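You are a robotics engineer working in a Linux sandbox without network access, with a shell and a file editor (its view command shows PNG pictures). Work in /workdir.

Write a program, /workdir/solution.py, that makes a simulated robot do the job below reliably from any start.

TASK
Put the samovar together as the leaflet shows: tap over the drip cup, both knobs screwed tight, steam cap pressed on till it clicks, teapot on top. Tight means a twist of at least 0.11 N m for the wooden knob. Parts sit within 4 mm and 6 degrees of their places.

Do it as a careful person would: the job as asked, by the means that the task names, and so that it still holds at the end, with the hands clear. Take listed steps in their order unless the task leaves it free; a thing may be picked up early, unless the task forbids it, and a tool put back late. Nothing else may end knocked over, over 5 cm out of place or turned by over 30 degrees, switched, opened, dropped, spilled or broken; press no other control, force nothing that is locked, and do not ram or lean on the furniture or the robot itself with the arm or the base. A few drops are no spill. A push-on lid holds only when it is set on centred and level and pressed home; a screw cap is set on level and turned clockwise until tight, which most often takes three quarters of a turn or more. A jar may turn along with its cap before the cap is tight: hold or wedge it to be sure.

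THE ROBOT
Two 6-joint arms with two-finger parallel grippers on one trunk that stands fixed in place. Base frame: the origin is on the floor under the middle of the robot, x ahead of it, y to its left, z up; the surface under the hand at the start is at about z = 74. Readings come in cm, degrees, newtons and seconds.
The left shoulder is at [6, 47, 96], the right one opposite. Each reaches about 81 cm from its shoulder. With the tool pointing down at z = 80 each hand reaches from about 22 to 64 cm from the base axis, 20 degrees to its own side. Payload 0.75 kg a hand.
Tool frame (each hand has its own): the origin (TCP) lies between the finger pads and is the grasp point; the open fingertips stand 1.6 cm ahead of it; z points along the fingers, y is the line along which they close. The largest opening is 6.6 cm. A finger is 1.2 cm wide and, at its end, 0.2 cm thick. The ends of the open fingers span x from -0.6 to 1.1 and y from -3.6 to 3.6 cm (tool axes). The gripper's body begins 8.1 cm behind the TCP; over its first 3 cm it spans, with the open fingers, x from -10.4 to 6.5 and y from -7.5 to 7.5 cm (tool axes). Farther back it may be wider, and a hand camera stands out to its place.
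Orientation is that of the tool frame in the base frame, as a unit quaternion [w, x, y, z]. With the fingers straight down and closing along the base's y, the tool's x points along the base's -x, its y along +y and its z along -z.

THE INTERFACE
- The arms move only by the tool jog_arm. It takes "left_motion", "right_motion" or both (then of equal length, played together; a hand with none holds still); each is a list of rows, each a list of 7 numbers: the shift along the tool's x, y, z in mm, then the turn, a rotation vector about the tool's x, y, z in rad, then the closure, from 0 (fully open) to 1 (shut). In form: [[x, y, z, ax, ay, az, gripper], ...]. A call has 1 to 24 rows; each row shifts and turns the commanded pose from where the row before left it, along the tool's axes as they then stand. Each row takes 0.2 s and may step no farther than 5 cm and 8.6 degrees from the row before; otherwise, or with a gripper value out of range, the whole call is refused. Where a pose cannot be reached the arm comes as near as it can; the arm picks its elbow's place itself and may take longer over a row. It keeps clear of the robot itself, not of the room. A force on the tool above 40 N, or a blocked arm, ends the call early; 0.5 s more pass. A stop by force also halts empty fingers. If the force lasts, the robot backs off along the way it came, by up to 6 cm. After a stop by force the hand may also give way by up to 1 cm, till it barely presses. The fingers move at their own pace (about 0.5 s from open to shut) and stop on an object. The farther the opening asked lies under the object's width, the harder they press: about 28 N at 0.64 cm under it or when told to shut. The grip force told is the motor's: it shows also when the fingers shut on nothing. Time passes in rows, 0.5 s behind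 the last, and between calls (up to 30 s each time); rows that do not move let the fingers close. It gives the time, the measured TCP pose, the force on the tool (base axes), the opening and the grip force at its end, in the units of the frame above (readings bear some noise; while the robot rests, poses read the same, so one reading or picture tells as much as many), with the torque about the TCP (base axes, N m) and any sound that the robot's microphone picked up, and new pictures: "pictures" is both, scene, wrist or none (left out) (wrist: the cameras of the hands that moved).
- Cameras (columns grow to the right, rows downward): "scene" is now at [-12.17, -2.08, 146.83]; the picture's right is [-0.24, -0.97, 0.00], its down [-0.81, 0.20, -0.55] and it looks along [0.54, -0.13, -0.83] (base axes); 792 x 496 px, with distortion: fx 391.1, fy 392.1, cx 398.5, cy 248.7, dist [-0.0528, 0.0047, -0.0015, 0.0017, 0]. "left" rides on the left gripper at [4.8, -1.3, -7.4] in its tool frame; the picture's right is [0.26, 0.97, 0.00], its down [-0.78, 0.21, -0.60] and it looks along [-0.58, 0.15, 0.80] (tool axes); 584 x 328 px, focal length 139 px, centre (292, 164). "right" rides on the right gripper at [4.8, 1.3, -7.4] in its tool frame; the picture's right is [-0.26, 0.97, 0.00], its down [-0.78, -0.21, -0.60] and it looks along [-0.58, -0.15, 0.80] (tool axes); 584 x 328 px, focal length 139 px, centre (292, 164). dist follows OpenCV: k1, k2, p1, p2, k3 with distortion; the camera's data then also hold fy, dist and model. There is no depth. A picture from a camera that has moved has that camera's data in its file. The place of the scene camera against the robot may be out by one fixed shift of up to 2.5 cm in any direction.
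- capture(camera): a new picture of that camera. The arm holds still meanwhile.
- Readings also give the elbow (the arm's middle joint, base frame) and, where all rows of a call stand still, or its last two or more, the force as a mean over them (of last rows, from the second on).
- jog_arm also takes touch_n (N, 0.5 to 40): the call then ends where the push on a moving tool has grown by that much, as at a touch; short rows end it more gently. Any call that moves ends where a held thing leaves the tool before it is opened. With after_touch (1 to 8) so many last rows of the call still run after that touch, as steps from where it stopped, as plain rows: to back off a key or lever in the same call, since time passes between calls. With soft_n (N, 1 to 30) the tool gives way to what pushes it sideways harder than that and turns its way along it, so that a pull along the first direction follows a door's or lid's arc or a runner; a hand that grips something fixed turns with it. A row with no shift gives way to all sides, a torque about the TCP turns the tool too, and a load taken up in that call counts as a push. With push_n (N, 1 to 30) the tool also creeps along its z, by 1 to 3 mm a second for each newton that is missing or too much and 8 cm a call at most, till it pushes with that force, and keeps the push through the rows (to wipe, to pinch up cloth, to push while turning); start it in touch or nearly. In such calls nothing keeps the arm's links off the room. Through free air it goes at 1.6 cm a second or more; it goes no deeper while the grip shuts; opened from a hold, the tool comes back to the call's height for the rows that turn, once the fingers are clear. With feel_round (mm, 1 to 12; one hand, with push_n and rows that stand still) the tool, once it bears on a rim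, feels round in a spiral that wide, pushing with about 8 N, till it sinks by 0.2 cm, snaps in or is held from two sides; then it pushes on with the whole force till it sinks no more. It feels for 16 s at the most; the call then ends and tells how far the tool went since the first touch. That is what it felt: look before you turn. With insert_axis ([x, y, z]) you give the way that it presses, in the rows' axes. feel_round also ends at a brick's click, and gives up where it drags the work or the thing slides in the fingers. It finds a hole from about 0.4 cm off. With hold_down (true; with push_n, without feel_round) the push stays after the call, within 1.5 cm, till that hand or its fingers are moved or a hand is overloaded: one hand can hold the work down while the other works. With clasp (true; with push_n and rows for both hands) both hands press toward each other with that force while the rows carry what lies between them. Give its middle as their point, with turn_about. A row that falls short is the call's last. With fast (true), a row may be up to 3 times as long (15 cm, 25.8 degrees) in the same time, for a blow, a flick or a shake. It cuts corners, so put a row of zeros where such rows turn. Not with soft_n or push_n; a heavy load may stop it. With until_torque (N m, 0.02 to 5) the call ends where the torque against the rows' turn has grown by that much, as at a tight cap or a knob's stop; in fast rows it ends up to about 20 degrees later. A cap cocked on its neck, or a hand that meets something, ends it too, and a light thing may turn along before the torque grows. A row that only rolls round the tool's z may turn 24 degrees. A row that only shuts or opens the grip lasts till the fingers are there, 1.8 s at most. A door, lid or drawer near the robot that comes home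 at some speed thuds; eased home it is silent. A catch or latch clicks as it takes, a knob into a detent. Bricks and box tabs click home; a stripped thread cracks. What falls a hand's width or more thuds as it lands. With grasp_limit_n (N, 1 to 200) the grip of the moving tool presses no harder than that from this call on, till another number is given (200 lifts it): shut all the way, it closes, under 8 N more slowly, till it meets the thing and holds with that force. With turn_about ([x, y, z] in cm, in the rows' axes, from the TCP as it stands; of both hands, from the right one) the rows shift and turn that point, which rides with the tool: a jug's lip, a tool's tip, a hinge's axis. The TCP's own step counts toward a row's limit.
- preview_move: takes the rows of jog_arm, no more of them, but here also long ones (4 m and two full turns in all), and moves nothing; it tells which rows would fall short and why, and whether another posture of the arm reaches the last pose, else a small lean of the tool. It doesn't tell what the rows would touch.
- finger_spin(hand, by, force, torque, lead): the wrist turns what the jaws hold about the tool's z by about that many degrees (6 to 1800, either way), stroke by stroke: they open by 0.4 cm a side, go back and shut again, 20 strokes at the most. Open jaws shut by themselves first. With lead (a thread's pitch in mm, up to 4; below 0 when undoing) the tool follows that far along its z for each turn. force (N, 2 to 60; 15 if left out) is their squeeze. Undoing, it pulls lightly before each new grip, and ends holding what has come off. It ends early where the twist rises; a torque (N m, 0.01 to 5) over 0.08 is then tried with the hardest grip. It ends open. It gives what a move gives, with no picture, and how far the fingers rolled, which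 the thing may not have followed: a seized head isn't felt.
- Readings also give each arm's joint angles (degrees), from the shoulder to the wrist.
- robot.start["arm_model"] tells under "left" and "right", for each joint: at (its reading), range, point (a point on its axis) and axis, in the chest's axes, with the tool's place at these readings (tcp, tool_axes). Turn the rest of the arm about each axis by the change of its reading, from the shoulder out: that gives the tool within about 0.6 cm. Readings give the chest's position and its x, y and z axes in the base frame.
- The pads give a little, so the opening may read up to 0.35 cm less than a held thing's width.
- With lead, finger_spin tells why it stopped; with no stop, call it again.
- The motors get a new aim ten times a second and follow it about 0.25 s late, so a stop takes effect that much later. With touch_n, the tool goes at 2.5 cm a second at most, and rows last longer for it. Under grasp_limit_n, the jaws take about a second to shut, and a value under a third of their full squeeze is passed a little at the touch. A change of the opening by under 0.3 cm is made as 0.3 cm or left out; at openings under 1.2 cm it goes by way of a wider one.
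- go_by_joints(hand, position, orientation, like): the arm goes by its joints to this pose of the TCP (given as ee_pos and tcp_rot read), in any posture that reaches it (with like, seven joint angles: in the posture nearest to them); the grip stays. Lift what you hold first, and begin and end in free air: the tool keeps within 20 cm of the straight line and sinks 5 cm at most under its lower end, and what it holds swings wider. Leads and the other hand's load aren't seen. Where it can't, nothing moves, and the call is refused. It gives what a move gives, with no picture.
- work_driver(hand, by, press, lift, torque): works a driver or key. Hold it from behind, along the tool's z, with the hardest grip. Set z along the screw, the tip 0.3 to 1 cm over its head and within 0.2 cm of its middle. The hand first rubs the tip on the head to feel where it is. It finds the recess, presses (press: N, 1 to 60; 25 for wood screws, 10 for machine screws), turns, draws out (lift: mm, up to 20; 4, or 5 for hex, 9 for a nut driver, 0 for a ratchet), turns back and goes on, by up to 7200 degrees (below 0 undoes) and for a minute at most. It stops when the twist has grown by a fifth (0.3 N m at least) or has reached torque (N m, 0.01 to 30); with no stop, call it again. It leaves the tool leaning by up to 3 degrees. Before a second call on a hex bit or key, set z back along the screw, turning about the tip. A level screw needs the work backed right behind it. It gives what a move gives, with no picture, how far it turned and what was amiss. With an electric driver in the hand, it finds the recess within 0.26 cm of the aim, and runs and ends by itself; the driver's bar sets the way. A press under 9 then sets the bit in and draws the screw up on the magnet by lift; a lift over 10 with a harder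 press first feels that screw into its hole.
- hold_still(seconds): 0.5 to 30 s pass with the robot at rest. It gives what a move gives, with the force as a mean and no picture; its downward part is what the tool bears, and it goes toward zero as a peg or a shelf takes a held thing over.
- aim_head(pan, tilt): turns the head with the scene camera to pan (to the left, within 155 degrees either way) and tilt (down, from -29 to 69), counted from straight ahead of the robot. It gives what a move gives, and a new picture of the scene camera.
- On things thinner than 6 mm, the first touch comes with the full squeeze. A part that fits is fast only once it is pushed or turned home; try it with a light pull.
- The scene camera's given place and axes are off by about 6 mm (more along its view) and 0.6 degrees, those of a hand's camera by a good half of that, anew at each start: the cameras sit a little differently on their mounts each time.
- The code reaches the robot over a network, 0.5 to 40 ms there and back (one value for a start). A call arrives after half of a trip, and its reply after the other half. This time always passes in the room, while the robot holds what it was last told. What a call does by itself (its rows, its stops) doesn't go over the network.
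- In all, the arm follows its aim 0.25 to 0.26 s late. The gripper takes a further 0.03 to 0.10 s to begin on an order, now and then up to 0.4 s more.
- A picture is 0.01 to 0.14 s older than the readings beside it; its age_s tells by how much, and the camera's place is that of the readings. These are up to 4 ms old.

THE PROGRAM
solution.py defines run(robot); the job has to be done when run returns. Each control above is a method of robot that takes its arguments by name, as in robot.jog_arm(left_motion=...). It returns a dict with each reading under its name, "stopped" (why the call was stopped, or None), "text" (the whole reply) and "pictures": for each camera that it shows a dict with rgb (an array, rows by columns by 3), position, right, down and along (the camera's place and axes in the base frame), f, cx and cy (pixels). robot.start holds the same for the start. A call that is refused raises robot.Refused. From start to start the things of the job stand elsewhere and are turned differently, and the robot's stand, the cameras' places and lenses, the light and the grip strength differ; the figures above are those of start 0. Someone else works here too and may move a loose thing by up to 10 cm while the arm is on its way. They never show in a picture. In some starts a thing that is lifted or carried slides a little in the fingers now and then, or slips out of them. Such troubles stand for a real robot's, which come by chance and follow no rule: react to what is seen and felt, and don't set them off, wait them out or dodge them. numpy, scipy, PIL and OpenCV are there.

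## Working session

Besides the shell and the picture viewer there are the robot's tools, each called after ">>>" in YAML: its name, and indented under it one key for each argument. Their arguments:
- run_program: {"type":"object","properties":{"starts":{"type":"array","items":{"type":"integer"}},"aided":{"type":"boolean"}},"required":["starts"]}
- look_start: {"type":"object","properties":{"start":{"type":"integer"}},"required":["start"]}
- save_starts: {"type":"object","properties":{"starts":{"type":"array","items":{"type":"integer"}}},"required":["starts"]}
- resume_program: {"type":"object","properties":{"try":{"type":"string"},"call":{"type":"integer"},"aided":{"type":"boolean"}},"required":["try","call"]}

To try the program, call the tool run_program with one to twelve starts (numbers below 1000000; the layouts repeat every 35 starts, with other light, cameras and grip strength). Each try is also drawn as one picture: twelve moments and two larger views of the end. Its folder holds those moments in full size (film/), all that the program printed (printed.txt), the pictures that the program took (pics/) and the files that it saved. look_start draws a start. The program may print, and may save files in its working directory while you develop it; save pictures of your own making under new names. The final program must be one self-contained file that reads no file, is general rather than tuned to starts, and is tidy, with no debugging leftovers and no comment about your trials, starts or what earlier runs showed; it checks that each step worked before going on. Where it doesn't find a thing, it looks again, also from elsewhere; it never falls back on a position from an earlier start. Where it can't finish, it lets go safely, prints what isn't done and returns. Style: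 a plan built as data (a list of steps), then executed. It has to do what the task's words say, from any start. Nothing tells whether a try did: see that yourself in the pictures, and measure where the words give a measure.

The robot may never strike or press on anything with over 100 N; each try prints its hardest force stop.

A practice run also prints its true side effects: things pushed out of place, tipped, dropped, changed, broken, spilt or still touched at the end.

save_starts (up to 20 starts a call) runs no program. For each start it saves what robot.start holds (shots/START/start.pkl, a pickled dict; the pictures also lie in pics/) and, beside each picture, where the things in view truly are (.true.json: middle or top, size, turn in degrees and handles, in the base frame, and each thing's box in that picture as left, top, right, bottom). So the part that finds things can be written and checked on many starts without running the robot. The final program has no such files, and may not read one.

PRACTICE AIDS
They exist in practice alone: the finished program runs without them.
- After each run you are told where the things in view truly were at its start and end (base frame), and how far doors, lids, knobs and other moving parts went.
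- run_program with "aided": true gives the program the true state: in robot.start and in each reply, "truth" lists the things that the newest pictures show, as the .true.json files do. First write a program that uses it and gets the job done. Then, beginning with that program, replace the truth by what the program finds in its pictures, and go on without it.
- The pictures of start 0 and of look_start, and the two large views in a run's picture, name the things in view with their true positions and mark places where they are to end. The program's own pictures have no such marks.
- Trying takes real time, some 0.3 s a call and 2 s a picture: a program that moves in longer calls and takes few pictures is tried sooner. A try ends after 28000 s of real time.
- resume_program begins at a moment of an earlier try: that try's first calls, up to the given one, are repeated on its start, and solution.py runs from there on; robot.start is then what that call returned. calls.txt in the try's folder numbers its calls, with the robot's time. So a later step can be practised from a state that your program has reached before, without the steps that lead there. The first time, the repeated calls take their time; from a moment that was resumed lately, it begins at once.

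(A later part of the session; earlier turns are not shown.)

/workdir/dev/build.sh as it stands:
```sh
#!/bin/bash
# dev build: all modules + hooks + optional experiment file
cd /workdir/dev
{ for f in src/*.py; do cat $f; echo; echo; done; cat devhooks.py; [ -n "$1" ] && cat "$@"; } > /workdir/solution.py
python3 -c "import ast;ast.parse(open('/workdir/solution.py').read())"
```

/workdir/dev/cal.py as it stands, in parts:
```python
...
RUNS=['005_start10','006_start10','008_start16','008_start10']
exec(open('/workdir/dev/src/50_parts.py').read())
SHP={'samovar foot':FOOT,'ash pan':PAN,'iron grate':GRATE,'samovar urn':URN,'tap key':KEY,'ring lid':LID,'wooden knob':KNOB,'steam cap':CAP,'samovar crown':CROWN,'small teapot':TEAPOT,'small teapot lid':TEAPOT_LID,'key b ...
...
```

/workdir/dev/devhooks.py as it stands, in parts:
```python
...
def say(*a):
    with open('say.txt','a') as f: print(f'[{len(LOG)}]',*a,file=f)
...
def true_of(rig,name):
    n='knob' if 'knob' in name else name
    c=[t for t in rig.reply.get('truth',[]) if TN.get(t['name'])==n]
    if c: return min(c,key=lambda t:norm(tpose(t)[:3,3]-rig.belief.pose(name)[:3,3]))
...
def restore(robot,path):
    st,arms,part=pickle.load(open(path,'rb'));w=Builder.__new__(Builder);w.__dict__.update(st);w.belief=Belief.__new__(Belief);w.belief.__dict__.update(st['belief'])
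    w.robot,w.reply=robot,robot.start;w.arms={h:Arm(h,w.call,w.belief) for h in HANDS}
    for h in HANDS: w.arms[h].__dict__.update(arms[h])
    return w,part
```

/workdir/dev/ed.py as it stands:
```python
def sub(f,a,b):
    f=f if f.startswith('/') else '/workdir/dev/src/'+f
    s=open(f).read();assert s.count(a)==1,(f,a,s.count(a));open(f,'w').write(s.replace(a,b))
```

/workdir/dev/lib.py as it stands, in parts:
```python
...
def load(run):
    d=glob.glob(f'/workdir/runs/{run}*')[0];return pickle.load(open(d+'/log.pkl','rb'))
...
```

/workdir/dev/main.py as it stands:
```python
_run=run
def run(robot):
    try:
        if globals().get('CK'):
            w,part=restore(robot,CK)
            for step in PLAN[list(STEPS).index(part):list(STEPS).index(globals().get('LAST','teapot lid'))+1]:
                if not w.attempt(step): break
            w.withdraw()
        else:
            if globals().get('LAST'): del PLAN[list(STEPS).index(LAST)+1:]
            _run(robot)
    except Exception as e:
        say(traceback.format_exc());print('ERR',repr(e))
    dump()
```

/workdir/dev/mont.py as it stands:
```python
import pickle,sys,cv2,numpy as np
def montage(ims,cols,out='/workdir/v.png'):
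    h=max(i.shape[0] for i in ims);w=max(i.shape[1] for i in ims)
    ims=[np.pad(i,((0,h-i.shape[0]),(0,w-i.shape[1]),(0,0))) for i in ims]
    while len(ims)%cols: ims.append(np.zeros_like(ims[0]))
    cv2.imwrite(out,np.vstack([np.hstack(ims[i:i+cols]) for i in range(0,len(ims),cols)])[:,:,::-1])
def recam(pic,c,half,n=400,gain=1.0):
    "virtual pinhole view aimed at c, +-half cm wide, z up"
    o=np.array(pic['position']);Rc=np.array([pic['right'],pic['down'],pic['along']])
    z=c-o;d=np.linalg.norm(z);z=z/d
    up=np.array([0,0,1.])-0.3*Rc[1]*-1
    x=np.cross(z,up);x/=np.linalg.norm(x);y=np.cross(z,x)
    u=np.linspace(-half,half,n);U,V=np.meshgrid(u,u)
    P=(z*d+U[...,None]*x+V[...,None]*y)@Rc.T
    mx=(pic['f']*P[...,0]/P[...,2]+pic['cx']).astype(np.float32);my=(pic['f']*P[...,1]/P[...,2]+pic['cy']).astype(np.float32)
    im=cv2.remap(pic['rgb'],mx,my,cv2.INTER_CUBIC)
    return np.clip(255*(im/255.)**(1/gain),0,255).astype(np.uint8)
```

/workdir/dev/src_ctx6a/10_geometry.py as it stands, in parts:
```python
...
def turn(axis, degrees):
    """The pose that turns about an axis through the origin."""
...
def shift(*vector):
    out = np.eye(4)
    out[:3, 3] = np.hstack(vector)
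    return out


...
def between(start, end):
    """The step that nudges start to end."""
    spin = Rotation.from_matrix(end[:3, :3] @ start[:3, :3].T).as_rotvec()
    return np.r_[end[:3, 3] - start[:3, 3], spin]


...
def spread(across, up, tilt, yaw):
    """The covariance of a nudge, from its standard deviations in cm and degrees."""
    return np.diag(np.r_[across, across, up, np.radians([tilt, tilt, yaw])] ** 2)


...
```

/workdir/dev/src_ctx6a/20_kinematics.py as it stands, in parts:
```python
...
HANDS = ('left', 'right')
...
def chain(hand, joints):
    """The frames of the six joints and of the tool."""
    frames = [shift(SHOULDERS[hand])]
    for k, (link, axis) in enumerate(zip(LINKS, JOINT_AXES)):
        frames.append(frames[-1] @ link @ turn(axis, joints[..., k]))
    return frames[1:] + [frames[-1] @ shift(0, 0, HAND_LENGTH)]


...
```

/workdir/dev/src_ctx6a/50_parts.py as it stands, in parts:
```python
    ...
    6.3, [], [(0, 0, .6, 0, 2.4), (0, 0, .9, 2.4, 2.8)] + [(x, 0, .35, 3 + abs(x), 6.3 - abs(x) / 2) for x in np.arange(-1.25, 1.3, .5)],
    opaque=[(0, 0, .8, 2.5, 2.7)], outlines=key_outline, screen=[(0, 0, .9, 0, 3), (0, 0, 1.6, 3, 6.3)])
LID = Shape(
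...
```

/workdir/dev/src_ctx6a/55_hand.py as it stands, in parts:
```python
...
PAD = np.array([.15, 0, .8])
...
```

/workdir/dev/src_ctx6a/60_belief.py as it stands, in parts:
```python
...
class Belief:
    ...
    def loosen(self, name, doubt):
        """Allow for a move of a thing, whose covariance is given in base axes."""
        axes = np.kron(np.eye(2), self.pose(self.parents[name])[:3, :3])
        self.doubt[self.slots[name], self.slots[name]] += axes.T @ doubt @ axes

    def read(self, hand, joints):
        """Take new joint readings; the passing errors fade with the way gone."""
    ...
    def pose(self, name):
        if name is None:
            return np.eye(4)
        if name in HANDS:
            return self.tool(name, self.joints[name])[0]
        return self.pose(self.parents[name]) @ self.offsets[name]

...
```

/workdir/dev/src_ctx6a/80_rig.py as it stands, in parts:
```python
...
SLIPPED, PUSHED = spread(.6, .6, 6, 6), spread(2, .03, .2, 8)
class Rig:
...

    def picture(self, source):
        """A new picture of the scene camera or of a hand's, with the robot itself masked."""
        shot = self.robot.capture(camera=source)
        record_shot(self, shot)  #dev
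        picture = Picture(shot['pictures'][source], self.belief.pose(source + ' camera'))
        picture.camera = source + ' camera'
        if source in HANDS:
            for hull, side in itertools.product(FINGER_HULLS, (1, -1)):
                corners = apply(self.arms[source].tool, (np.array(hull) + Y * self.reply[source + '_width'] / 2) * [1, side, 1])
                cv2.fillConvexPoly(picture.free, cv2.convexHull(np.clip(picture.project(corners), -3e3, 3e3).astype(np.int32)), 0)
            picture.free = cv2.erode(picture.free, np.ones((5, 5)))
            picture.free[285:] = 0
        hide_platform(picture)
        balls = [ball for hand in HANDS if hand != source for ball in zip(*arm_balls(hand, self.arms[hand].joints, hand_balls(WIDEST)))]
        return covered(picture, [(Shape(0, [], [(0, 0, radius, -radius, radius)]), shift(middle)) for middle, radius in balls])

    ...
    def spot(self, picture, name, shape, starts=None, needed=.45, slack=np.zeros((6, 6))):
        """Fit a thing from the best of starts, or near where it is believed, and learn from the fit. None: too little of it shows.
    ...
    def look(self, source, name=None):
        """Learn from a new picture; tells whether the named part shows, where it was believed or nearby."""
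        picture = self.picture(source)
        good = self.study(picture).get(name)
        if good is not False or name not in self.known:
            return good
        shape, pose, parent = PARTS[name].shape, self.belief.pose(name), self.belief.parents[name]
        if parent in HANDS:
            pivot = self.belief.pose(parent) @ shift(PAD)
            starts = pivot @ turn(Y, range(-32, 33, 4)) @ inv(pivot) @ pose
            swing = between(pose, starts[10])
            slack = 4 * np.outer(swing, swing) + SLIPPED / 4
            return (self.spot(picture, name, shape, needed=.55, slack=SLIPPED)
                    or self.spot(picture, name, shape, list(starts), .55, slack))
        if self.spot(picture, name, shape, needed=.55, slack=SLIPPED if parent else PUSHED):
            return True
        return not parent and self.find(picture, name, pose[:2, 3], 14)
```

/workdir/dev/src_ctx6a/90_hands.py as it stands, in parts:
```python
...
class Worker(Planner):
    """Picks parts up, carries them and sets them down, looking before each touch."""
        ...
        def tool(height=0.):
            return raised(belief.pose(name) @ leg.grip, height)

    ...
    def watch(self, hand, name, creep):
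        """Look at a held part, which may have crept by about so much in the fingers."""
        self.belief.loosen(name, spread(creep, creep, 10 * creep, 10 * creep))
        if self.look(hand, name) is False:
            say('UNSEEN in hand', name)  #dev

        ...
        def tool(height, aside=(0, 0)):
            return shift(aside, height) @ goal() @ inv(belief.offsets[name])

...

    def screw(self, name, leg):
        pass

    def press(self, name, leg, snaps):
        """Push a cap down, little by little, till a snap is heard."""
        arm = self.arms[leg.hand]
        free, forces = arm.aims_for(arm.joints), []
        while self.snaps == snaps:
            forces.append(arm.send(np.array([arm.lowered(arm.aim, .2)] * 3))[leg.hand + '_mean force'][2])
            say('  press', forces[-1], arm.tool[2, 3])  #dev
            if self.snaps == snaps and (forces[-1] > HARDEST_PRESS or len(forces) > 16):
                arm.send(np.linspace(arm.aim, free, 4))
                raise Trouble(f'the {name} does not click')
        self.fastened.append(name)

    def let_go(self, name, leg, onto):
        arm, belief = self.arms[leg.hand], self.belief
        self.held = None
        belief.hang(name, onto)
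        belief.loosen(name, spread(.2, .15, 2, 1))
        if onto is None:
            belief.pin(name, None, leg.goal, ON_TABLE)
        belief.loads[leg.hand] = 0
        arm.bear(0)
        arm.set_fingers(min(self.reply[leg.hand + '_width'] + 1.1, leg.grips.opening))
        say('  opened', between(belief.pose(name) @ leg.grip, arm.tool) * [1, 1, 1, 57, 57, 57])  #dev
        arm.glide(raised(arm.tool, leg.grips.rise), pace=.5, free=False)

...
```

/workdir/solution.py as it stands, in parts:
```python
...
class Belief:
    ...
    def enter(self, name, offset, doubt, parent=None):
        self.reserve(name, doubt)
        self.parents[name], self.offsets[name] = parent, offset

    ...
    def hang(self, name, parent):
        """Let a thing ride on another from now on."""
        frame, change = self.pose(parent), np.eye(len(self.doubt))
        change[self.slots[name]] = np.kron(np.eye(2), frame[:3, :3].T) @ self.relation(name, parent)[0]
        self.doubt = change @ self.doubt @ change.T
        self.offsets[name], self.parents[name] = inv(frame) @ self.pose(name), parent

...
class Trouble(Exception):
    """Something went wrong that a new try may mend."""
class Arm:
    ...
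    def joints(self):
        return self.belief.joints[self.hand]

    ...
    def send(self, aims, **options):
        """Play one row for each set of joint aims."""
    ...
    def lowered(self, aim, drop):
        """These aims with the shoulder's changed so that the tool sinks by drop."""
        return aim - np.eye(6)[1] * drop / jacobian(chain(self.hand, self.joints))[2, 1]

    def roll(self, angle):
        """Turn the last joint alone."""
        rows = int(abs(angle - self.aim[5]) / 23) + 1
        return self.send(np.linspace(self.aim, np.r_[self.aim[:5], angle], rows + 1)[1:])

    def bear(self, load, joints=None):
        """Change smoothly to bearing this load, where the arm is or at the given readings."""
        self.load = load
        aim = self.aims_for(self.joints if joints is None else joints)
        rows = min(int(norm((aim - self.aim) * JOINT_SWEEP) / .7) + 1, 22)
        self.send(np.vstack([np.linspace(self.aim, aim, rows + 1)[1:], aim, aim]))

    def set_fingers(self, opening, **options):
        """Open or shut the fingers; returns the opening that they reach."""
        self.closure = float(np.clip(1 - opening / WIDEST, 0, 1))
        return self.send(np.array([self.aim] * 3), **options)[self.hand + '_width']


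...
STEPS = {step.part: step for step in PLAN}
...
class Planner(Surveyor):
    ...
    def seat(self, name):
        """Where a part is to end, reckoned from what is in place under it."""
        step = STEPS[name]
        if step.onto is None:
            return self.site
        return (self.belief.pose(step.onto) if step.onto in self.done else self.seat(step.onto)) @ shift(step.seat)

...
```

View /workdir/v.png

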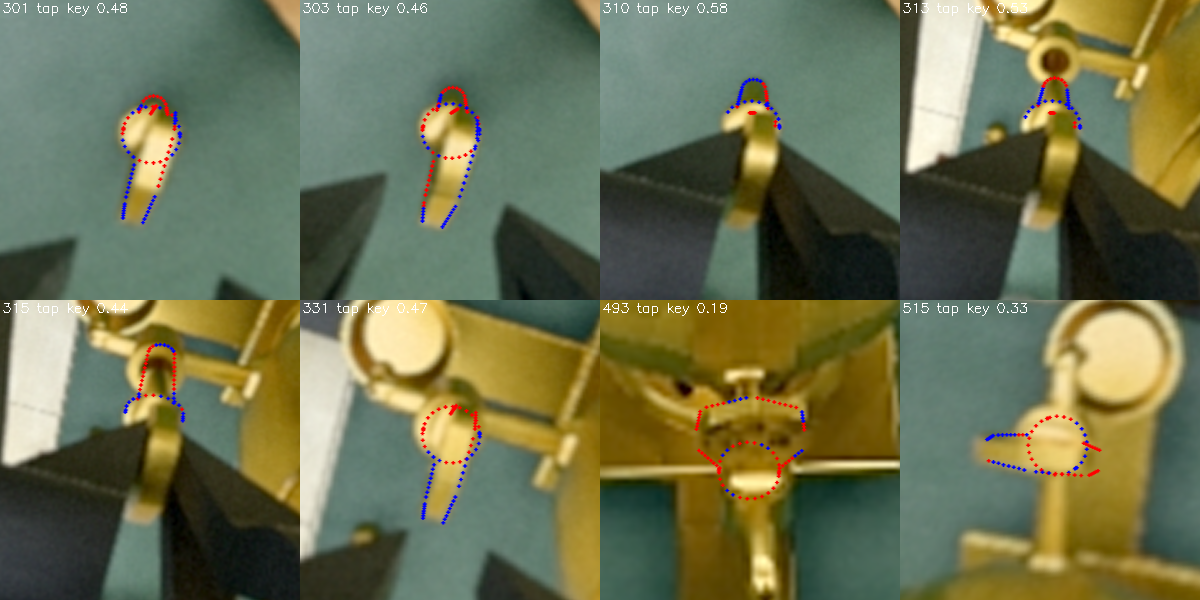

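```bash
cd /workdir/dev; cp -r src src_ctx7a; cat ed.py; cat src/10_geometry.py | sed -n 1,70p | grep -A4 "def spread\|def nudge\|def between"; grep -n "def hidden" -A16 src/30_marks.py; cat > /tmp/ed1.py <<'E'
exec(open('/workdir/dev/ed.py').read())
sub('80_rig.py','''        if parent in HANDS:
            pivot = self.belief.pose(parent) @ shift(PAD)
            starts = pivot @ turn(Y, range(-32, 33, 4)) @ inv(pivot) @ pose
            swing = between(pose, starts[10])
            slack = 4 * np.outer(swing, swing) + SLIPPED / 4
            return (self.spot(picture, name, shape, needed=.55, slack=SLIPPED)
                    or self.spot(picture, name, shape, list(starts), .55, slack))
''','''        if parent in HANDS:
            pads = self.belief.pose(parent) @ shift(PAD)
            slides = [shift(x, 0, z) for x, z in itertools.product((-.5, 0, .5), repeat=2)]
            return any(self.spot(picture, name, shape, list(pads @ slips @ inv(pads) @ pose), .58, self.play(name, .4, swing))
                       for slips, swing in ((np.array(slides), 2), (turn(Y, range(-32, 33, 4)), 16)))
''')
sub('80_rig.py','''    def picture(self, source):''','''    def play(self, name, slide, swing):
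        """The covariance of a held part's slip between the pads, by so many cm and degrees."""
        pads = self.belief.pose(self.belief.parents[name]) @ shift(PAD)
        x, y, z = pads[:3, :3].T
        ways = np.array([np.r_[x, 0, 0, 0] * slide, np.r_[z, 0, 0, 0] * slide,
                         np.r_[np.cross(y, self.belief.pose(name)[:3, 3] - pads[:3, 3]), y] * np.radians(swing)])
        return ways.T @ ways

    def picture(self, source):''')
sub('90_hands.py','self.belief.loosen(name, spread(creep, creep, 10 * creep, 10 * creep))','self.belief.loosen(name, self.play(name, creep, 10 * creep))')
sub('50_parts.py',"    opaque=[(0, 0, .8, 2.5, 2.7)], outlines=key_outline,","    opaque=[(0, 0, .8, 2.5, 2.7)] + [(x, 0, .22, 2.8 + 1.2 * abs(x), 6.1 - abs(x) / 2) for x in np.arange(-1.2, 1.3, .3)],\n    outlines=key_outline,")
E
python3 /tmp/ed1.py; cat /tmp/pp.txt | cut -c1-260
```

```text
def sub(f,a,b):
    f=f if f.startswith('/') else '/workdir/dev/src/'+f
    s=open(f).read();assert s.count(a)==1,(f,a,s.count(a));open(f,'w').write(s.replace(a,b))
def nudge(pose, step):
    """Shift a pose by step[:3] and turn it about its origin by step[3:] (rad), in base axes."""
    out = pose.copy()
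    out[:3, :3] = Rotation.from_rotvec(step[3:]).as_matrix() @ pose[:3, :3]
    out[:3, 3] += step[:3]
--
def between(start, end):
    """The step that nudges start to end."""
    spin = Rotation.from_matrix(end[:3, :3] @ start[:3, :3].T).as_rotvec()
    return np.r_[end[:3, 3] - start[:3, 3], spin]

--
def spread(across, up, tilt, yaw):
    """The covariance of a nudge, from its standard deviations in cm and degrees."""
    return np.diag(np.r_[across, across, up, np.radians([tilt, tilt, yaw])] ** 2)


61:def hidden(points, eye, drums):
62-    """Which points lie behind or in upright drums (x, y, radius, bottom, top) as seen from eye."""
63-    out = np.zeros(len(points), bool)
64-    ray = eye - points
65-    rise = np.where(abs(ray[:, 2]) < 1e-6, 1e-6, ray[:, 2])
66-    flat = np.maximum((ray[:, :2] ** 2).sum(1), 1e-9)
67-    for x, y, radius, bottom, top in drums:
68-        cuts = (np.array([[bottom], [top]]) - points[:, 2]) / rise
69-        first, last = np.maximum(cuts.min(0), 0), np.minimum(cuts.max(0), 1)
70-        offset = points[:, :2] - (x, y)
71-        nearest = np.clip(-(offset * ray[:, :2]).sum(1) / flat, first, np.maximum(first, last))
72-        out |= (first < last) & (norm(offset + nearest[:, None] * ray[:, :2], axis=1) < radius)
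73-    return out
```

```bash
cd /workdir/dev; cat > /tmp/ed2.py <<'E'
exec(open('/workdir/dev/ed.py').read())
sub('90_hands.py','''    def screw(self, name, leg):
        pass
''','''    def fasten(self, name):
        """Take it as known that a part is fixed on its seat."""
        self.held = None
        self.belief.enter(name, shift(STEPS[name].seat), spread(.02, .04, .2, .1), STEPS[name].onto)

    def screw(self, name, leg):
        pass
''')
sub('90_hands.py','''                raise Trouble(f'the {name} does not click')
        self.fastened.append(name)
''','''                raise Trouble(f'the {name} does not click')
        self.fasten(name)
        self.fastened.append(name)
''')
sub('90_hands.py','''        belief.hang(name, onto)
        belief.loosen(name, spread(.2, .15, 2, 1))
        if onto is None:
''','''        if belief.parents[name] == leg.hand:
            belief.hang(name, onto)
            belief.loosen(name, spread(.2, .15, 2, 1))
        else:
            belief.loosen(onto, spread(.1, .02, .2, 3))
            belief.loosen('urn', spread(.05, .02, .2, 1.5))
        if onto is None:
''')
E
python3 /tmp/ed2.py
cat > e11.py <<'E'
def tyaw(w,name):
    t=true_of(w,name);l=true_of(w,'ring lid');u=true_of(w,'urn');return f"knob z{t['centre'][2]} y{t['yaw']} t{t['tilt']} lid y{l['yaw']} t{l['tilt']} urn y{u and u['yaw']}" if t and l else ''
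def screw(w,name,leg):
    h=leg.hand;a=w.arms[h];total=0;w.fasten(name)
    def log(tag):
        r=w.reply;say('  '+tag,round(total),f'lag {a.aim[5]-a.joints[5]:.2f}',r[h+'_wrist_torque'][2],r[h+'_contact_force'],r[h+'_width'],f'z{a.tool[2,3]:.2f}',r.get('heard') or '');return r[h+'_wrist_torque'][2]
    a.bear(-3);hit=False;tq=0;high=0
    for stroke in range(10):
        a.send(np.array([a.lowered(a.aim,.1)]))
        while a.aim[5]<169 and not hit:
            d=min(170-a.aim[5],3 if tq>.075 else max(1800-total,10));a.roll(a.aim[5]+d);total+=d
            tq=abs(log('TURN'));hit=tq>(.25 if name=='first knob' else .8) or bool(w.reply.get('heard'))
            if tq>.12:
                high+=1
                if high==1 or hit:
                    for _ in range(3): a.send(np.array([a.aim]*2));log('STILL')
                    say(w.reply['text'])
                if high%4==1: w.picture(h);say('   ',tyaw(w,name))
        w.picture(h);say('   ',tyaw(w,name))
        if hit: break
        a.set_fingers(3.3);a.roll(-170);a.set_fingers(0)
    w.fastened.append(name)
Worker.screw=screw
E
cat > ck.sh <<'E'
#!/bin/bash
# ck.sh RUNDIR N [LAST]: last.py that restores checkpoint N
python3 - "$@" <<'P'
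import sys,base64,zlib
b=base64.b64encode(zlib.compress(open(f'/workdir/runs/{sys.argv[1]}/ck{sys.argv[2]}.pkl','rb').read())).decode()
open('/workdir/dev/last.py','w').write(f"import base64,zlib\nCK=zlib.decompress(base64.b64decode('{b}'))\n"+(f"LAST={sys.argv[3]!r}\n" if len(sys.argv)>3 else ''))
P
E
chmod +x ck.sh; sed -i "s/st,arms,part=pickle.load(open(path,'rb'))/st,arms,part=pickle.loads(path)/" devhooks.py; ./ck.sh 024_start72 402; ./build.sh main.py e11.py last.py; sed -n 400,404p ../runs/024_start72/calls.txt; head -3 ../runs/024_start72/calls.txt; wc -c ../solution.py
```

```text
400 696.0 s jog_arm
401 698.8 s jog_arm
402 698.8 s capture
403 700.6 s jog_arm
404 702.4 s jog_arm
1 1.9 s go_by_joints
2 3.6 s go_by_joints
3 4.8 s aim_head
309978 ../solution.py
```

```bash
cd /workdir/dev; sed -i 's|import base64,zlib\\nCK=|import base64,zlib\\nLOG.extend([None]*{sys.argv[2]})\\nCK=|' ck.sh; ./ck.sh 024_start72 402; cut -c1-80 last.py; ./build.sh main.py e11.py last.py
```

```text
import base64,zlib
LOG.extend([None]*402)
CK=zlib.decompress(base64.b64decode('eJyUnGc4ln/8/u29soUIIXuErM9lJREpIzubSggZkZU
```

>>> resume_program:
  try: "024_start72"
  call: 402
  aided: true

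```text
start 72: the program ran to its end; ended at 1177 s after 421 calls; force stops 0; side effects: none; picture: runs/025_start72/film.png
truly, at the start (base frame, cm): samovar foot middle [49.6, -2.6, 77.1], turned -88.0 degrees; ash pan middle [32.8, -11.9, 75.0], turned 178.0 degrees; iron grate middle [36.8, -23.7, 75.4], turned -104.0 degrees; samovar urn middle [50.0, 19.9, 82.9], turned -12.0 degrees; ring lid middle [50.8, -21.4, 75.7], turned -88.0 degrees; samovar crown middle [54.7, -38.9, 76.2], turned -33.0 degrees; small teapot middle [33.4, -41.8, 77.9], turned -105.0 degrees; small teapot lid middle [25.4, -24.1, 75.6], turned 157.0 degrees; tap key middle [29.8, 22.7, 77.1], turned 121.0 degrees; wooden knob middle [22.4, -5.9, 75.2], turned -169.0 degrees; wooden knob middle [30.1, 10.4, 75.2], turned 43.0 degrees; steam cap middle [24.3, -13.5, 75.0], turned 35.0 degrees; key block middle [30.0, 31.0, 75.1], turned -90.0 degrees
truly, at the end (base frame, cm): samovar foot middle [32.2, -0.3, 77.1], turned -88.0 degrees; samovar urn middle [34.5, 0.4, 88.3], turned -98.0 degrees; ring lid middle [38.2, -0.2, 93.5], turned -125.0 degrees; samovar crown middle [54.7, -38.9, 76.2], turned -33.0 degrees; small teapot middle [33.4, -41.8, 77.9], turned -105.0 degrees; small teapot lid middle [25.4, -24.1, 75.6], turned 157.0 degrees; tap key middle [26.2, 1.6, 86.7], turned 83.0 degrees; wooden knob middle [34.7, -5.3, 94.6], turned 68.0 degrees; wooden knob middle [41.8, 4.9, 94.6], turned -167.0 degrees; steam cap middle [24.3, -13.5, 75.0], turned 35.0 degrees; key block middle [30.0, 31.0, 75.1], turned -90.0 degrees
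second knob: the left arm was stopped: stopped in row 1 (left hand): the held thing left the tool; the commanded pose is now the measured one
second knob: the second knob does not show where it was
second knob: the second knob does not show where it was
second knob: the second knob does not show where it was
second knob: the second knob does not show where it was
second knob: the second knob does not show where it was
```

```bash
cd /workdir/dev; grep -E "TURN|STILL|knob z|STOPPED|placed|misfit|LEG|poke|sunk" ../runs/025_start72/say.txt | sed -E 's/TRUE z \[[^]]*\] //; s/ +/ /g; s/\[ /[/g' | awk '!($2=="TURN" && $6<0.06 && $6>-0.06 && NR%4)' | cut -c1-140 | head -150
```

```text
[402] misfit ring lid [-0.07 0.06 -0. 0.21 0.26 0.04] c [38.2, 0.0, 93.5] tilt 0 yaw -88.0 belief-err [-0.09 0.02 -0. ]
[402] LEG first knob right cost 0.4 True [46. -54. 74.] -> [38. -6. 93.] yaw -88 lean 0 tilt 0
[433] poke [0.02 -0.6 ] True [0. -0.5 0.09 -0.18 0.46 -0.07] c [38.5, -6.8, 95.4] tilt 0 yaw 105.0 belief-err [-0.07 0.09 -0.12]
[451] poke [0. 0.] True [0.03 0.1 0.01 -0.12 0.31 0.1 ] c [38.5, -6.2, 95.2] tilt 0 yaw 105.0 belief-err [-0.03 0.1 -0.01]
[451] sunk 0.18
[455] knob z95.2 y-135.0 t1 lid y-88.0 t1 urn y-88.0
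[460] TURN 582 lag 0.70 0.05 [-0.8, -2.2, 0.7] 2.33 z96.17 
[461] knob z95.1 y-113.0 t0 lid y-88.0 t0 urn y-88.0
[467] knob z95.0 y-92.0 t0 lid y-88.0 t0 urn y-88.0
[472] TURN 1262 lag 0.85 0.02 [-2.1, -2.5, 0.7] 2.33 z96.13 
[473] knob z95.0 y-71.0 t1 lid y-88.0 t1 urn y-88.0
[479] knob z95.0 y-51.0 t1 lid y-88.0 t1 urn y-87.0
[484] TURN 1800 lag 0.71 0.03 [-1.2, -1.6, 1.0] 2.33 z95.87 
[485] TURN 1810 lag 0.92 0.06 [-1.7, -1.7, 1.3] 2.33 z95.89 
[488] TURN 1840 lag 0.48 0.02 [-1.4, -1.3, -1.2] 2.33 z95.89 
[492] TURN 1880 lag 0.70 0.04 [0.6, 2.0, 3.5] 2.33 z95.80 
[496] TURN 1920 lag 0.80 0.01 [-0.6, -0.3, 2.7] 2.33 z95.78 
[499] TURN 1942 lag 0.69 0.06 [-3.1, -2.7, 0.9] 2.33 z95.81 
[500] knob z94.7 y-30.0 t0 lid y-88.0 t0 urn y-87.0
[508] TURN 1982 lag 0.59 0.05 [-1.9, -2.5, 0.2] 2.33 z95.79 
[512] TURN 2022 lag 0.68 0.02 [0.5, 1.4, 4.5] 2.33 z95.77 
[513] TURN 2032 lag 0.80 0.06 [0.6, 0.6, 3.0] 2.33 z95.77 
[516] TURN 2062 lag 0.77 0.02 [-0.1, 0.6, 3.3] 2.33 z95.77 
[518] TURN 2082 lag 0.85 0.06 [1.1, 0.0, 3.5] 2.33 z95.78 
[520] TURN 2102 lag 0.67 0.03 [-2.7, -2.3, 2.0] 2.33 z95.78 
[524] TURN 2142 lag 0.69 0.09 [-2.3, -1.5, 1.0] 2.33 z95.83 
[526] TURN 2155 lag 1.50 0.14 [-1.2, -1.3, 1.1] 2.33 z95.83 
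[527] STILL 2155 lag 1.49 0.14 [-0.9, -1.3, 0.2] 2.33 z95.83 
[528] STILL 2155 lag 1.49 0.15 [-1.7, -0.8, 0.4] 2.33 z95.83 
[529] STILL 2155 lag 1.39 0.16 [-1.1, -1.5, 0.0] 2.33 z95.83 
[530] knob z94.7 y119.0 t1 lid y-89.0 t0 urn y-87.0
[531] TURN 2158 lag 1.49 0.18 [-3.4, -2.5, 2.1] 2.33 z95.85 
[532] TURN 2161 lag 1.58 0.19 [-0.7, -1.4, 1.6] 2.33 z95.85 
[533] TURN 2164 lag 1.70 0.17 [-4.0, -4.9, 0.6] 2.33 z95.84 
[534] TURN 2167 lag 1.81 0.19 [-1.6, -0.4, 2.0] 2.33 z95.83 
[535] knob z94.7 y108.0 t1 lid y-91.0 t1 urn y-87.0
[536] TURN 2170 lag 1.86 0.17 [-2.3, -0.5, 1.7] 2.33 z95.82 
[537] TURN 2173 lag 1.89 0.22 [-2.5, -2.1, 6.8] 2.33 z95.74 
[538] TURN 2176 lag 2.71 0.33 [-3.2, -3.8, 4.9] 2.33 z95.74 
[539] STILL 2176 lag 2.28 0.3 [-2.9, -2.7, 5.6] 2.33 z95.74 
[540] STILL 2176 lag 2.22 0.32 [-2.6, -2.3, 4.9] 2.33 z95.74 
[541] STILL 2176 lag 2.22 0.31 [-3.2, -2.7, 5.8] 2.33 z95.74 
[542] knob z94.7 y101.0 t0 lid y-92.0 t0 urn y-88.0
[546] placed first knob True [0. 0. -0.61 -0.01 -0.01 -0. ] c [38.0, -6.2, 94.6] tilt 0 yaw 101.0 belief-err [-0.07 0.03 -0.02]
[546] misfit ring lid [-0.01 0.08 0.01 0.22 0.29 -4.15] c [38.2, 0.0, 93.5] tilt 0 yaw -92.0 belief-err [-0.05 0.03 0.01]
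[546] LEG ring lid right cost 2.0 True [38. 0. 92.] -> [38. 0. 92.] yaw -88 lean 0 tilt 20
[570] poke [0. 0.] True [-0.03 -0.17 4. -0.99 0.37 -0.01] c [38.1, -0.2, 97.5] tilt 1 yaw -88.0 belief-err [-0.06 0.03 -0.01]
[570] sunk 1.00
[588] placed ring lid True [0.06 0.12 -0.18 0.31 -0.04 -0.32] c [38.2, 0.0, 93.5] tilt 0 yaw -88.0 belief-err [-0.08 0.1 -0.18]
[588] misfit ring lid [-0.12 0.07 -0.18 0.05 0.31 -0.32] c [38.2, 0.0, 93.5] tilt 0 yaw -88.0 belief-err [-0.08 0.1 -0.18]
[588] LEG second knob left cost 0.5 True [42. 40. 74.] -> [38. 6. 93.] yaw 62 lean 0 tilt 0
[617] poke [-0.02 0.6 ] True [0.02 0.61 -0.07 0.15 0.21 -0.25] c [37.9, 7.0, 95.4] tilt 0 yaw -131.0 belief-err [-0.09 -0.07 -0.3 ]
[629] poke [0. 0.] True [0.05 -0.1 -0.04 -0.18 0.08 0.16] c [38.0, 6.3, 95.2] tilt 0 yaw -131.0 belief-err [-0.15 -0.09 -0.09]
[629] sunk 0.21
[633] knob z95.2 y97.0 t0 lid y-90.0 t0 urn y-88.0
[638] TURN 472 lag 0.22 0.01 [-1.9, 2.7, -0.1] 2.33 z96.43 
[639] knob z95.2 y118.0 t1 lid y-90.0 t1 urn y-88.0
[645] knob z95.1 y138.0 t1 lid y-90.0 t1 urn y-88.0
[650] TURN 1152 lag 0.45 0.02 [0.9, -0.9, -0.3] 2.33 z96.36 
[651] knob z95.1 y159.0 t1 lid y-90.0 t1 urn y-88.0
[657] knob z94.8 y-179.0 t1 lid y-90.0 t1 urn y-88.0
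[662] TURN 1800 lag 0.29 0.0 [-0.5, 1.6, -0.3] 2.33 z96.13 
[666] TURN 1832 lag 0.39 0.02 [-0.9, 0.5, 4.6] 2.33 z95.99 
[667] knob z94.7 y-158.0 t0 lid y-91.0 t0 urn y-88.0
[674] TURN 1862 lag 0.33 0.06 [-1.8, 2.1, 1.7] 2.33 z96.02 
[678] TURN 1902 lag 0.22 0.03 [-1.2, 2.8, 0.2] 2.33 z95.99 
[682] TURN 1942 lag 0.41 0.05 [0.6, -0.5, 3.2] 2.33 z95.95 
[686] TURN 1982 lag 0.25 0.05 [-1.4, 1.0, 0.9] 2.33 z95.95 
[690] TURN 2022 lag 0.33 0.05 [-1.8, 1.8, 0.7] 2.33 z95.93 
[694] TURN 2062 lag 0.36 0.03 [-0.5, 0.5, 3.4] 2.33 z95.93 
[698] TURN 2102 lag 0.34 0.02 [-0.7, 1.0, 0.1] 2.33 z95.91 
[702] TURN 2142 lag 0.37 0.03 [-0.3, 0.7, 4.0] 2.33 z95.90 
[703] TURN 2152 lag 0.81 0.08 [-0.5, 0.8, 4.9] 2.33 z95.88 
[704] TURN 2155 lag 0.84 0.13 [-0.1, 0.3, 3.5] 2.33 z95.88 
[705] STILL 2155 lag 0.78 0.17 [-0.4, -1.1, 3.3] 2.33 z95.88 
[706] STILL 2155 lag 0.72 0.13 [0.3, -0.5, 2.6] 2.33 z95.88 
[707] STILL 2155 lag 0.68 0.12 [0.4, -0.2, 2.5] 2.33 z95.88 
[708] knob z94.6 y-120.0 t0 lid y-92.0 t0 urn y-88.0
[709] TURN 2158 lag 1.18 0.17 [1.7, -1.3, 3.3] 2.33 z95.88 
[710] TURN 2161 lag 1.20 0.2 [2.9, -2.9, 2.5] 2.33 z95.88 
[711] TURN 2164 lag 1.31 0.19 [0.3, -1.4, 1.0] 2.33 z95.88 
[712] TURN 2167 lag 1.35 0.17 [1.1, -1.3, -0.1] 2.33 z95.89 
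[713] knob z94.6 y-131.0 t1 lid y-95.0 t1 urn y-91.0
[714] TURN 2170 lag 1.33 0.23 [0.8, -0.6, 0.2] 2.33 z95.89 
[715] TURN 2172 lag 1.52 0.2 [0.8, -0.5, 0.9] 2.33 z95.89 
[716] knob z94.6 y-136.0 t1 lid y-95.0 t1 urn y-91.0
[721] TURN 2175 lag 0.72 0.12 [1.2, -0.5, -0.2] 2.33 z95.92 
[722] TURN 2178 lag 1.31 0.18 [-0.1, 1.4, -0.1] 2.33 z95.94 
[723] TURN 2181 lag 1.67 0.21 [3.4, -1.7, 3.9] 2.33 z95.91 
[724] knob z94.6 y-138.0 t1 lid y-95.0 t1 urn y-91.0
[725] TURN 2184 lag 2.03 0.25 [1.3, 0.2, 3.0] 2.33 z95.88 
[726] TURN 2187 lag 1.72 0.26 [-0.3, 0.9, 1.0] 2.33 z95.91 
[727] TURN 2190 lag 1.90 0.28 [2.3, -1.5, 2.2] 2.33 z95.89 
[728] TURN 2193 lag 2.31 0.3 [-0.5, 2.4, 0.1] 2.33 z95.93 
[729] knob z94.6 y-142.0 t1 lid y-99.0 t1 urn y-92.0
[730] TURN 2196 lag 2.13 0.28 [0.5, 2.9, 0.0] 2.33 z95.97 
[731] TURN 2199 lag 2.64 0.39 [1.9, 0.8, -0.6] 2.33 z95.95 
[732] TURN 2202 lag 2.83 0.44 [2.2, -0.8, 2.6] 2.33 z95.94 
[733] TURN 2205 lag 2.54 0.35 [0.2, 1.7, 0.0] 2.33 z95.94 
[734] knob z94.6 y-146.0 t3 lid y-104.0 t3 urn y-92.0
[735] TURN 2208 lag 2.02 0.31 [3.5, -1.1, 2.3] 2.33 z95.94 
[736] TURN 2211 lag 1.52 0.28 [3.3, -0.7, 3.0] 2.33 z95.94 
[737] TURN 2214 lag 2.08 0.32 [5.1, -1.0, 3.7] 2.33 z95.96 
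[738] TURN 2217 lag 2.41 0.39 [2.4, 0.0, 3.2] 2.33 z95.96 
[739] knob z94.6 y-147.0 t2 lid y-104.0 t2 urn y-92.0
[740] TURN 2220 lag 2.52 0.37 [3.0, 1.2, 1.9] 2.33 z95.95 
[741] TURN 2223 lag 2.51 0.37 [0.6, 2.0, -0.3] 2.33 z96.00 
[742] TURN 2226 lag 2.31 0.39 [4.5, -1.9, 3.2] 2.33 z95.98 
[743] TURN 2229 lag 2.08 0.32 [2.2, -0.9, 2.1] 2.33 z95.97 
[744] knob z94.7 y-148.0 t3 lid y-105.0 t3 urn y-92.0
[745] TURN 2232 lag 1.69 0.25 [2.8, 1.2, 4.0] 2.36 z95.98 
[746] TURN 2235 lag 2.21 0.32 [2.4, -0.4, 1.8] 2.36 z95.99 
[747] TURN 2238 lag 2.51 0.32 [2.4, 0.3, 1.3] 2.36 z95.99 
[748] TURN 2241 lag 2.52 0.33 [3.1, -0.5, 1.4] 2.36 z95.98 
[749] knob z94.7 y-148.0 t4 lid y-106.0 t4 urn y-92.0
[750] TURN 2244 lag 2.73 0.36 [2.9, -0.7, 2.0] 2.36 z95.98 
[751] TURN 2247 lag 2.20 0.29 [2.9, 0.6, 1.6] 2.36 z95.98 
[752] TURN 2250 lag 2.13 0.29 [2.0, 0.3, 2.6] 2.36 z95.99 
[753] TURN 2253 lag 2.12 0.33 [2.4, -1.0, 2.1] 2.36 z95.98 
[754] knob z94.8 y-148.0 t4 lid y-106.0 t4 urn y-92.0
[755] TURN 2256 lag 2.13 0.32 [-0.5, 2.2, -0.2] 2.36 z96.03 
[756] TURN 2259 lag 2.03 0.33 [1.7, 0.3, 1.7] 2.36 z96.03 
[757] TURN 2262 lag 2.70 0.31 [2.3, 0.3, 1.9] 2.36 z96.03 
[758] TURN 2265 lag 2.01 0.34 [1.0, 1.5, -0.5] 2.36 z96.03 
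[759] knob z94.9 y-152.0 t6 lid y-109.0 t6 urn y-92.0
[760] TURN 2268 lag 1.83 0.27 [1.9, 0.8, 2.0] 2.36 z96.03 
[761] TURN 2271 lag 1.94 0.22 [1.6, 1.0, 2.8] 2.36 z96.04 
[762] TURN 2274 lag 2.21 0.33 [0.9, 1.2, 0.6] 2.36 z96.05 
[763] TURN 2277 lag 1.59 0.22 [0.2, 1.6, -0.2] 2.36 z96.09 
[764] knob z94.9 y-154.0 t7 lid y-112.0 t7 urn y-92.0
[765] TURN 2280 lag 2.06 0.3 [0.9, 1.6, 0.5] 2.36 z96.09 
[766] TURN 2283 lag 2.02 0.27 [0.4, 0.7, 1.5] 2.36 z96.09 
[767] TURN 2286 lag 2.24 0.35 [0.5, 0.7, 1.3] 2.36 z96.09 
[768] TURN 2289 lag 1.93 0.25 [1.5, -0.5, 1.3] 2.36 z96.09 
[769] knob z95.0 y-157.0 t8 lid y-114.0 t8 urn y-92.0
[770] TURN 2292 lag 1.79 0.23 [1.0, 0.7, 2.8] 2.33 z96.09 
[771] TURN 2295 lag 1.80 0.29 [1.0, 0.7, 2.1] 2.36 z96.09 
[772] TURN 2298 lag 1.85 0.23 [1.2, 1.5, 2.4] 2.33 z96.09 
[773] TURN 2301 lag 1.92 0.28 [1.9, 1.1, 3.7] 2.33 z96.09 
[774] knob z94.9 y-158.0 t8 lid y-116.0 t8 urn y-92.0
[775] TURN 2304 lag 1.92 0.29 [0.1, 1.3, 2.5] 2.33 z96.09 
[776] TURN 2307 lag 1.28 0.2 [1.5, 1.2, 4.5] 2.33 z96.09 
[777] TURN 2310 lag 2.02 0.26 [1.8, 0.9, 3.4] 2.33 z96.09 
[778] TURN 2313 lag 2.34 0.32 [-0.4, 2.3, 4.5] 2.33 z96.09 
[779] knob z94.9 y-160.0 t7 lid y-117.0 t7 urn y-93.0
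[780] TURN 2316 lag 2.41 0.34 [2.1, 0.5, 4.4] 2.29 z96.10 
[781] TURN 2319 lag 1.73 0.22 [2.1, 0.2, 4.6] 2.29 z96.10 
[782] TURN 2322 lag 2.84 0.43 [2.0, 0.3, 4.0] 2.29 z96.10 
[783] TURN 2325 lag 3.24 0.48 [2.4, 0.6, 3.4] 2.29 z96.09 
[784] knob z95.0 y-164.0 t8 lid y-121.0 t8 urn y-94.0
```

```bash
cd /workdir/dev; cat > h2.py <<'E'
exec(open('lib.py').read())
L,V=load('025_start72')
for h,ids in (('right',[451,452,454,460,466,472,478,484,492,499,505,508,512,516,520,523,524,525,526,531,532,533,534,536,537,538,541,543,544]),('left',[629,632,638,644,650,656,662,666,674,682,690,698,702,703,704,709,710,711,712,714,715,721,723,725,728])):
    p0=None
    for i in ids:
        r=L[i-1][2];p=np.array(r[h+'_ee_pos']);p0=p if p0 is None else p0
        a=chain(h,r['aims'][h])[-1][:3,3]
        print(i,h,(p-p0).round(2),'aim-p',(a-p).round(2),'j6 %.0f'%r['aims'][h][5],r[h+'_wrist_torque'],r[h+'_contact_force'])
E
python3 h2.py; cat /tmp/pp.txt | cut -c1-250
```

```text
451 right [0. 0. 0.] aim-p [ 0.02  0.13 -0.06] j6 -72 [-0.05, 0.0, 0.03] [-1.7, -1.7, 8.4]
452 right [0. 0. 0.] aim-p [ 0.02  0.14 -0.26] j6 -72 [0.03, -0.07, -0.01] [-0.5, 0.1, 5.7]
454 right [-0.09  0.04  0.  ] aim-p [0.07 0.12 0.81] j6 -72 [0.13, 0.3, 0.04] [-0.8, -0.2, 1.5]
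460 right [-0.11 -0.01 -0.19] aim-p [0.09 0.17 0.9 ] j6 -170 [0.18, 0.14, 0.05] [-0.8, -2.2, 0.7]
466 right [-0.13  0.09 -0.16] aim-p [0.12 0.07 0.77] j6 -170 [0.07, 0.34, 0.03] [1.9, 1.3, 3.2]
472 right [-0.1  -0.04 -0.23] aim-p [0.09 0.2  0.74] j6 -170 [0.0, 0.2, 0.02] [-2.1, -2.5, 0.7]
478 right [-0.1  -0.02 -0.35] aim-p [0.09 0.18 0.76] j6 -170 [0.25, 0.04, -0.02] [-3.5, -3.3, -0.8]
484 right [-0.08 -0.05 -0.49] aim-p [0.07 0.21 0.8 ] j6 -170 [0.44, 0.17, 0.03] [-1.2, -1.6, 1.0]
492 right [-0.07 -0.02 -0.56] aim-p [0.06 0.18 0.87] j6 98 [-0.17, 0.28, 0.04] [0.6, 2.0, 3.5]
499 right [-0.19 -0.01 -0.55] aim-p [0.18 0.17 0.86] j6 168 [0.27, 0.27, 0.06] [-3.1, -2.7, 0.9]
505 right [-0.11 -0.01 -0.54] aim-p [0.1  0.17 0.75] j6 -170 [0.23, 0.07, 0.02] [-2.6, -4.5, -1.4]
508 right [-0.08  0.02 -0.57] aim-p [0.07 0.14 0.78] j6 -140 [0.4, 0.08, 0.05] [-1.9, -2.5, 0.2]
512 right [-0.1   0.04 -0.59] aim-p [0.09 0.12 0.8 ] j6 -100 [-0.2, 0.19, 0.02] [0.5, 1.4, 4.5]
516 right [-0.13  0.01 -0.59] aim-p [0.12 0.15 0.8 ] j6 -60 [-0.1, 0.4, 0.02] [-0.1, 0.6, 3.3]
520 right [-0.17  0.   -0.58] aim-p [0.16 0.16 0.79] j6 -20 [0.26, 0.32, 0.03] [-2.7, -2.3, 2.0]
523 right [-0.19  0.03 -0.53] aim-p [0.18 0.13 0.74] j6 10 [0.34, 0.29, 0.05] [-0.9, -2.6, 1.7]
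524 right [-0.15  0.07 -0.53] aim-p [0.14 0.09 0.74] j6 20 [0.35, 0.26, 0.09] [-2.3, -1.5, 1.0]
525 right [-0.15  0.07 -0.53] aim-p [0.14 0.09 0.74] j6 30 [0.24, 0.23, 0.04] [-1.8, -1.1, 0.8]
526 right [-0.15  0.07 -0.53] aim-p [0.14 0.09 0.74] j6 33 [0.31, 0.16, 0.14] [-1.2, -1.3, 1.1]
531 right [-0.15  0.09 -0.51] aim-p [0.14 0.07 0.72] j6 43 [0.35, 0.13, 0.18] [-3.4, -2.5, 2.1]
532 right [-0.17  0.11 -0.51] aim-p [0.16 0.05 0.72] j6 46 [0.27, 0.16, 0.19] [-0.7, -1.4, 1.6]
533 right [-0.29  0.12 -0.52] aim-p [0.28 0.04 0.73] j6 49 [0.37, 0.1, 0.17] [-4.0, -4.9, 0.6]
534 right [-0.29  0.15 -0.53] aim-p [0.28 0.01 0.74] j6 52 [-0.06, 0.16, 0.19] [-1.6, -0.4, 2.0]
536 right [-0.39  0.2  -0.54] aim-p [ 0.38 -0.04  0.75] j6 55 [0.05, 0.12, 0.17] [-2.3, -0.5, 1.7]
537 right [-0.35  0.14 -0.62] aim-p [0.34 0.02 0.83] j6 58 [0.13, 0.01, 0.22] [-2.5, -2.1, 6.8]
538 right [-0.35  0.15 -0.62] aim-p [0.34 0.01 0.83] j6 61 [-0.03, 0.03, 0.33] [-3.2, -3.8, 4.9]
541 right [-0.36  0.15 -0.62] aim-p [0.35 0.01 0.83] j6 64 [-0.01, 0.03, 0.31] [-3.2, -2.7, 5.8]
543 right [-0.37  0.14 -0.62] aim-p [0.36 0.02 0.83] j6 64 [0.0, -0.05, 0.03] [-0.1, -1.2, 2.9]
544 right [-0.36  0.18 -0.62] aim-p [0.04 0.2  1.32] j6 62 [-0.09, -0.01, 0.02] [1.4, 1.6, -0.9]
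629 left [0. 0. 0.] aim-p [-0.11 -0.05  0.22] j6 38 [0.05, -0.01, 0.02] [-1.6, 1.8, 7.7]
632 left [ 0.04  0.02 -0.01] aim-p [-0.16 -0.05  1.08] j6 38 [0.06, -0.24, 0.04] [-0.2, 1.0, -0.1]
638 left [ 0.    0.07 -0.02] aim-p [-0.12 -0.1   0.99] j6 -170 [0.04, -0.11, 0.01] [-1.9, 2.7, -0.1]
644 left [ 0.08  0.01 -0.04] aim-p [-0.2  -0.04  0.91] j6 -170 [-0.01, -0.15, 0.0] [-0.8, 2.4, 0.0]
650 left [ 0.09 -0.05 -0.09] aim-p [-0.21  0.02  0.86] j6 -170 [-0.01, -0.11, 0.02] [0.9, -0.9, -0.3]
656 left [ 0.07  0.05 -0.32] aim-p [-0.18 -0.08  0.99] j6 -170 [0.1, -0.04, 0.03] [1.6, 0.5, -0.2]
662 left [ 0.1   0.04 -0.32] aim-p [-0.21 -0.07  0.89] j6 -170 [0.08, -0.12, 0.0] [-0.5, 1.6, -0.3]
666 left [ 0.14  0.08 -0.46] aim-p [-0.25 -0.11  1.03] j6 168 [0.16, -0.14, 0.02] [-0.9, 0.5, 4.6]
674 left [ 0.14  0.1  -0.43] aim-p [-0.25 -0.14  0.9 ] j6 -150 [0.14, -0.18, 0.06] [-1.8, 2.1, 1.7]
682 left [ 0.11  0.05 -0.5 ] aim-p [-0.22 -0.09  0.97] j6 -70 [0.16, -0.05, 0.05] [0.6, -0.5, 3.2]
690 left [-0.01 -0.07 -0.52] aim-p [-0.1   0.03  0.99] j6 10 [-0.02, -0.32, 0.05] [-1.8, 1.8, 0.7]
698 left [ 0.   -0.01 -0.54] aim-p [-0.11 -0.03  1.01] j6 90 [0.04, -0.21, 0.02] [-0.7, 1.0, 0.1]
702 left [ 0.09  0.08 -0.55] aim-p [-0.2  -0.12  1.02] j6 130 [0.22, -0.09, 0.03] [-0.3, 0.7, 4.0]
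703 left [ 0.1   0.09 -0.57] aim-p [-0.21 -0.13  1.04] j6 140 [0.21, -0.18, 0.08] [-0.5, 0.8, 4.9]
704 left [ 0.11  0.1  -0.57] aim-p [-0.22 -0.14  1.04] j6 150 [0.15, -0.14, 0.13] [-0.1, 0.3, 3.5]
709 left [ 0.11  0.1  -0.57] aim-p [-0.22 -0.14  1.04] j6 153 [0.24, -0.13, 0.17] [1.7, -1.3, 3.3]
710 left [ 0.13  0.11 -0.57] aim-p [-0.24 -0.15  1.04] j6 156 [0.15, -0.12, 0.2] [2.9, -2.9, 2.5]
711 left [ 0.15  0.13 -0.57] aim-p [-0.26 -0.17  1.04] j6 159 [0.16, -0.13, 0.19] [0.3, -1.4, 1.0]
712 left [ 0.19  0.11 -0.56] aim-p [-0.3  -0.15  1.03] j6 162 [0.19, -0.04, 0.17] [1.1, -1.3, -0.1]
714 left [ 0.2   0.12 -0.56] aim-p [-0.31 -0.16  1.03] j6 165 [0.21, -0.12, 0.23] [0.8, -0.6, 0.2]
715 left [ 0.22  0.12 -0.56] aim-p [-0.33 -0.16  1.03] j6 168 [0.18, -0.11, 0.2] [0.8, -0.5, 0.9]
721 left [ 0.18  0.12 -0.54] aim-p [-0.29 -0.16  0.91] j6 -170 [0.11, -0.05, 0.12] [1.2, -0.5, -0.2]
723 left [ 0.31  0.06 -0.54] aim-p [-0.42 -0.1   0.91] j6 -164 [0.19, 0.01, 0.21] [3.4, -1.7, 3.9]
725 left [ 0.31  0.14 -0.57] aim-p [-0.42 -0.18  0.94] j6 -161 [-0.09, -0.14, 0.25] [1.3, 0.2, 3.0]
728 left [ 0.51  0.28 -0.52] aim-p [-0.62 -0.32  0.89] j6 -152 [-0.06, -0.19, 0.3] [-0.5, 2.4, 0.1]
0 OK 17 urnL~ knobR~ knobR~ knobL~ knobL~ slide-foot 24s
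1 OK 16 knobL~ knobR~ knobL~ knobL~ slide-foot 19s
2 OK 16 knobR~ knobR~ knobL~ knobL~ slide-foot 21s
3 OK 18  keyL~ knobL~ knobL~ knobL~ knobL~  capL~ slide-foot 26s
4 OK 19  panL~ rlidR~ knobL~ knobL~ knobL~ knobL~  capL~ slide-foot 29s
5 OK 19  keyL~ knobR~ knobR~ knobL~ tlidR~ slide-foot slide-urn urnL~ 28s
6 OK 15  keyL~ knobL~ knobL~ slide-foot 20s
7 OK 16 knobR~ knobR~ knobL~ slide-foot  panL~ 31s
8 OK 19 rateL~ knobL~ knobL~ knobR~ knobL~  capL~ slide-foot slide-urn 29s
9 OK 17 knobL~ knobR~ knobL~  capR~ tlidL~ slide-foot 22s
10 OK 16 knobR~ knobR~ knobL~ knobL~ slide-foot 24s
11 OK 16  panL~ knobR~ knobR~ knobL~ slide-foot 24s
12 OK 18 urnL~ knobL~ knobL~ knobL~ knobL~  capL~ slide-foot 28s
13 OK 17 knobR~ knobL~ knobL~  capR~ slide-foot slide-urn 24s
14 OK 17 knobL~ knobL~ knobL~ knobL~ tlidL~ slide-foot 26s
15 OK 16 knobL~ knobL~ knobR~  capR~ slide-foot 28s
16 OK 15 knobR~ knobL~ knobL~ slide-foot 21s
17 OK 16 knobR~ knobR~ knobL~ knobL~ slide-foot 21s
18 OK 15 knobR~ knobR~ knobL~ slide-foot 19s
19 missing ['key block']
20 OK 16 knobR~ knobL~ tlidR~ slide-foot slide-urn 22s
21 OK 16  panL~ knobL~ knobL~ knobL~ slide-foot 29s
22 OK 15 knobR~ knobR~ knobL~ slide-foot 21s
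23 OK 17 urnL~ knobL~ knobL~ knobL~  capL~ slide-foot 26s
24 OK 16 knobL~ knobL~ knobL~  capL~ slide-foot 31s
25 OK 15 knobR~ knobR~ knobL~ slide-foot 19s
26 OK 15 knobL~ knobL~ knobL~ slide-foot 21s
27 OK 17  panL~ knobL~ knobL~ knobL~ knobL~ slide-foot 24s
28 OK 16 knobR~ knobR~ knobL~ knobL~ slide-foot 21s
29 OK 17 rateR~ knobL~ knobL~ knobL~ knobR~ slide-foot 28s
30 OK 15 knobR~ knobR~ knobL~ slide-foot 18s
31 OK 19  panL~ rlidR~ knobL~ knobL~ knobL~ knobL~ tlidL~ slide-foot 32s
32 OK 17  keyR~ knobR~ knobL~ knobR~ knobR~ slide-foot 25s
33 OK 17 knobL~ knobR~ knobL~ knobR~ slide-foot slide-urn 21s
34 OK 16 knobR~ knobR~ knobL~ knobL~ slide-foot 19s
==> /tmp/e0 <==

==> /tmp/e1 <==
```

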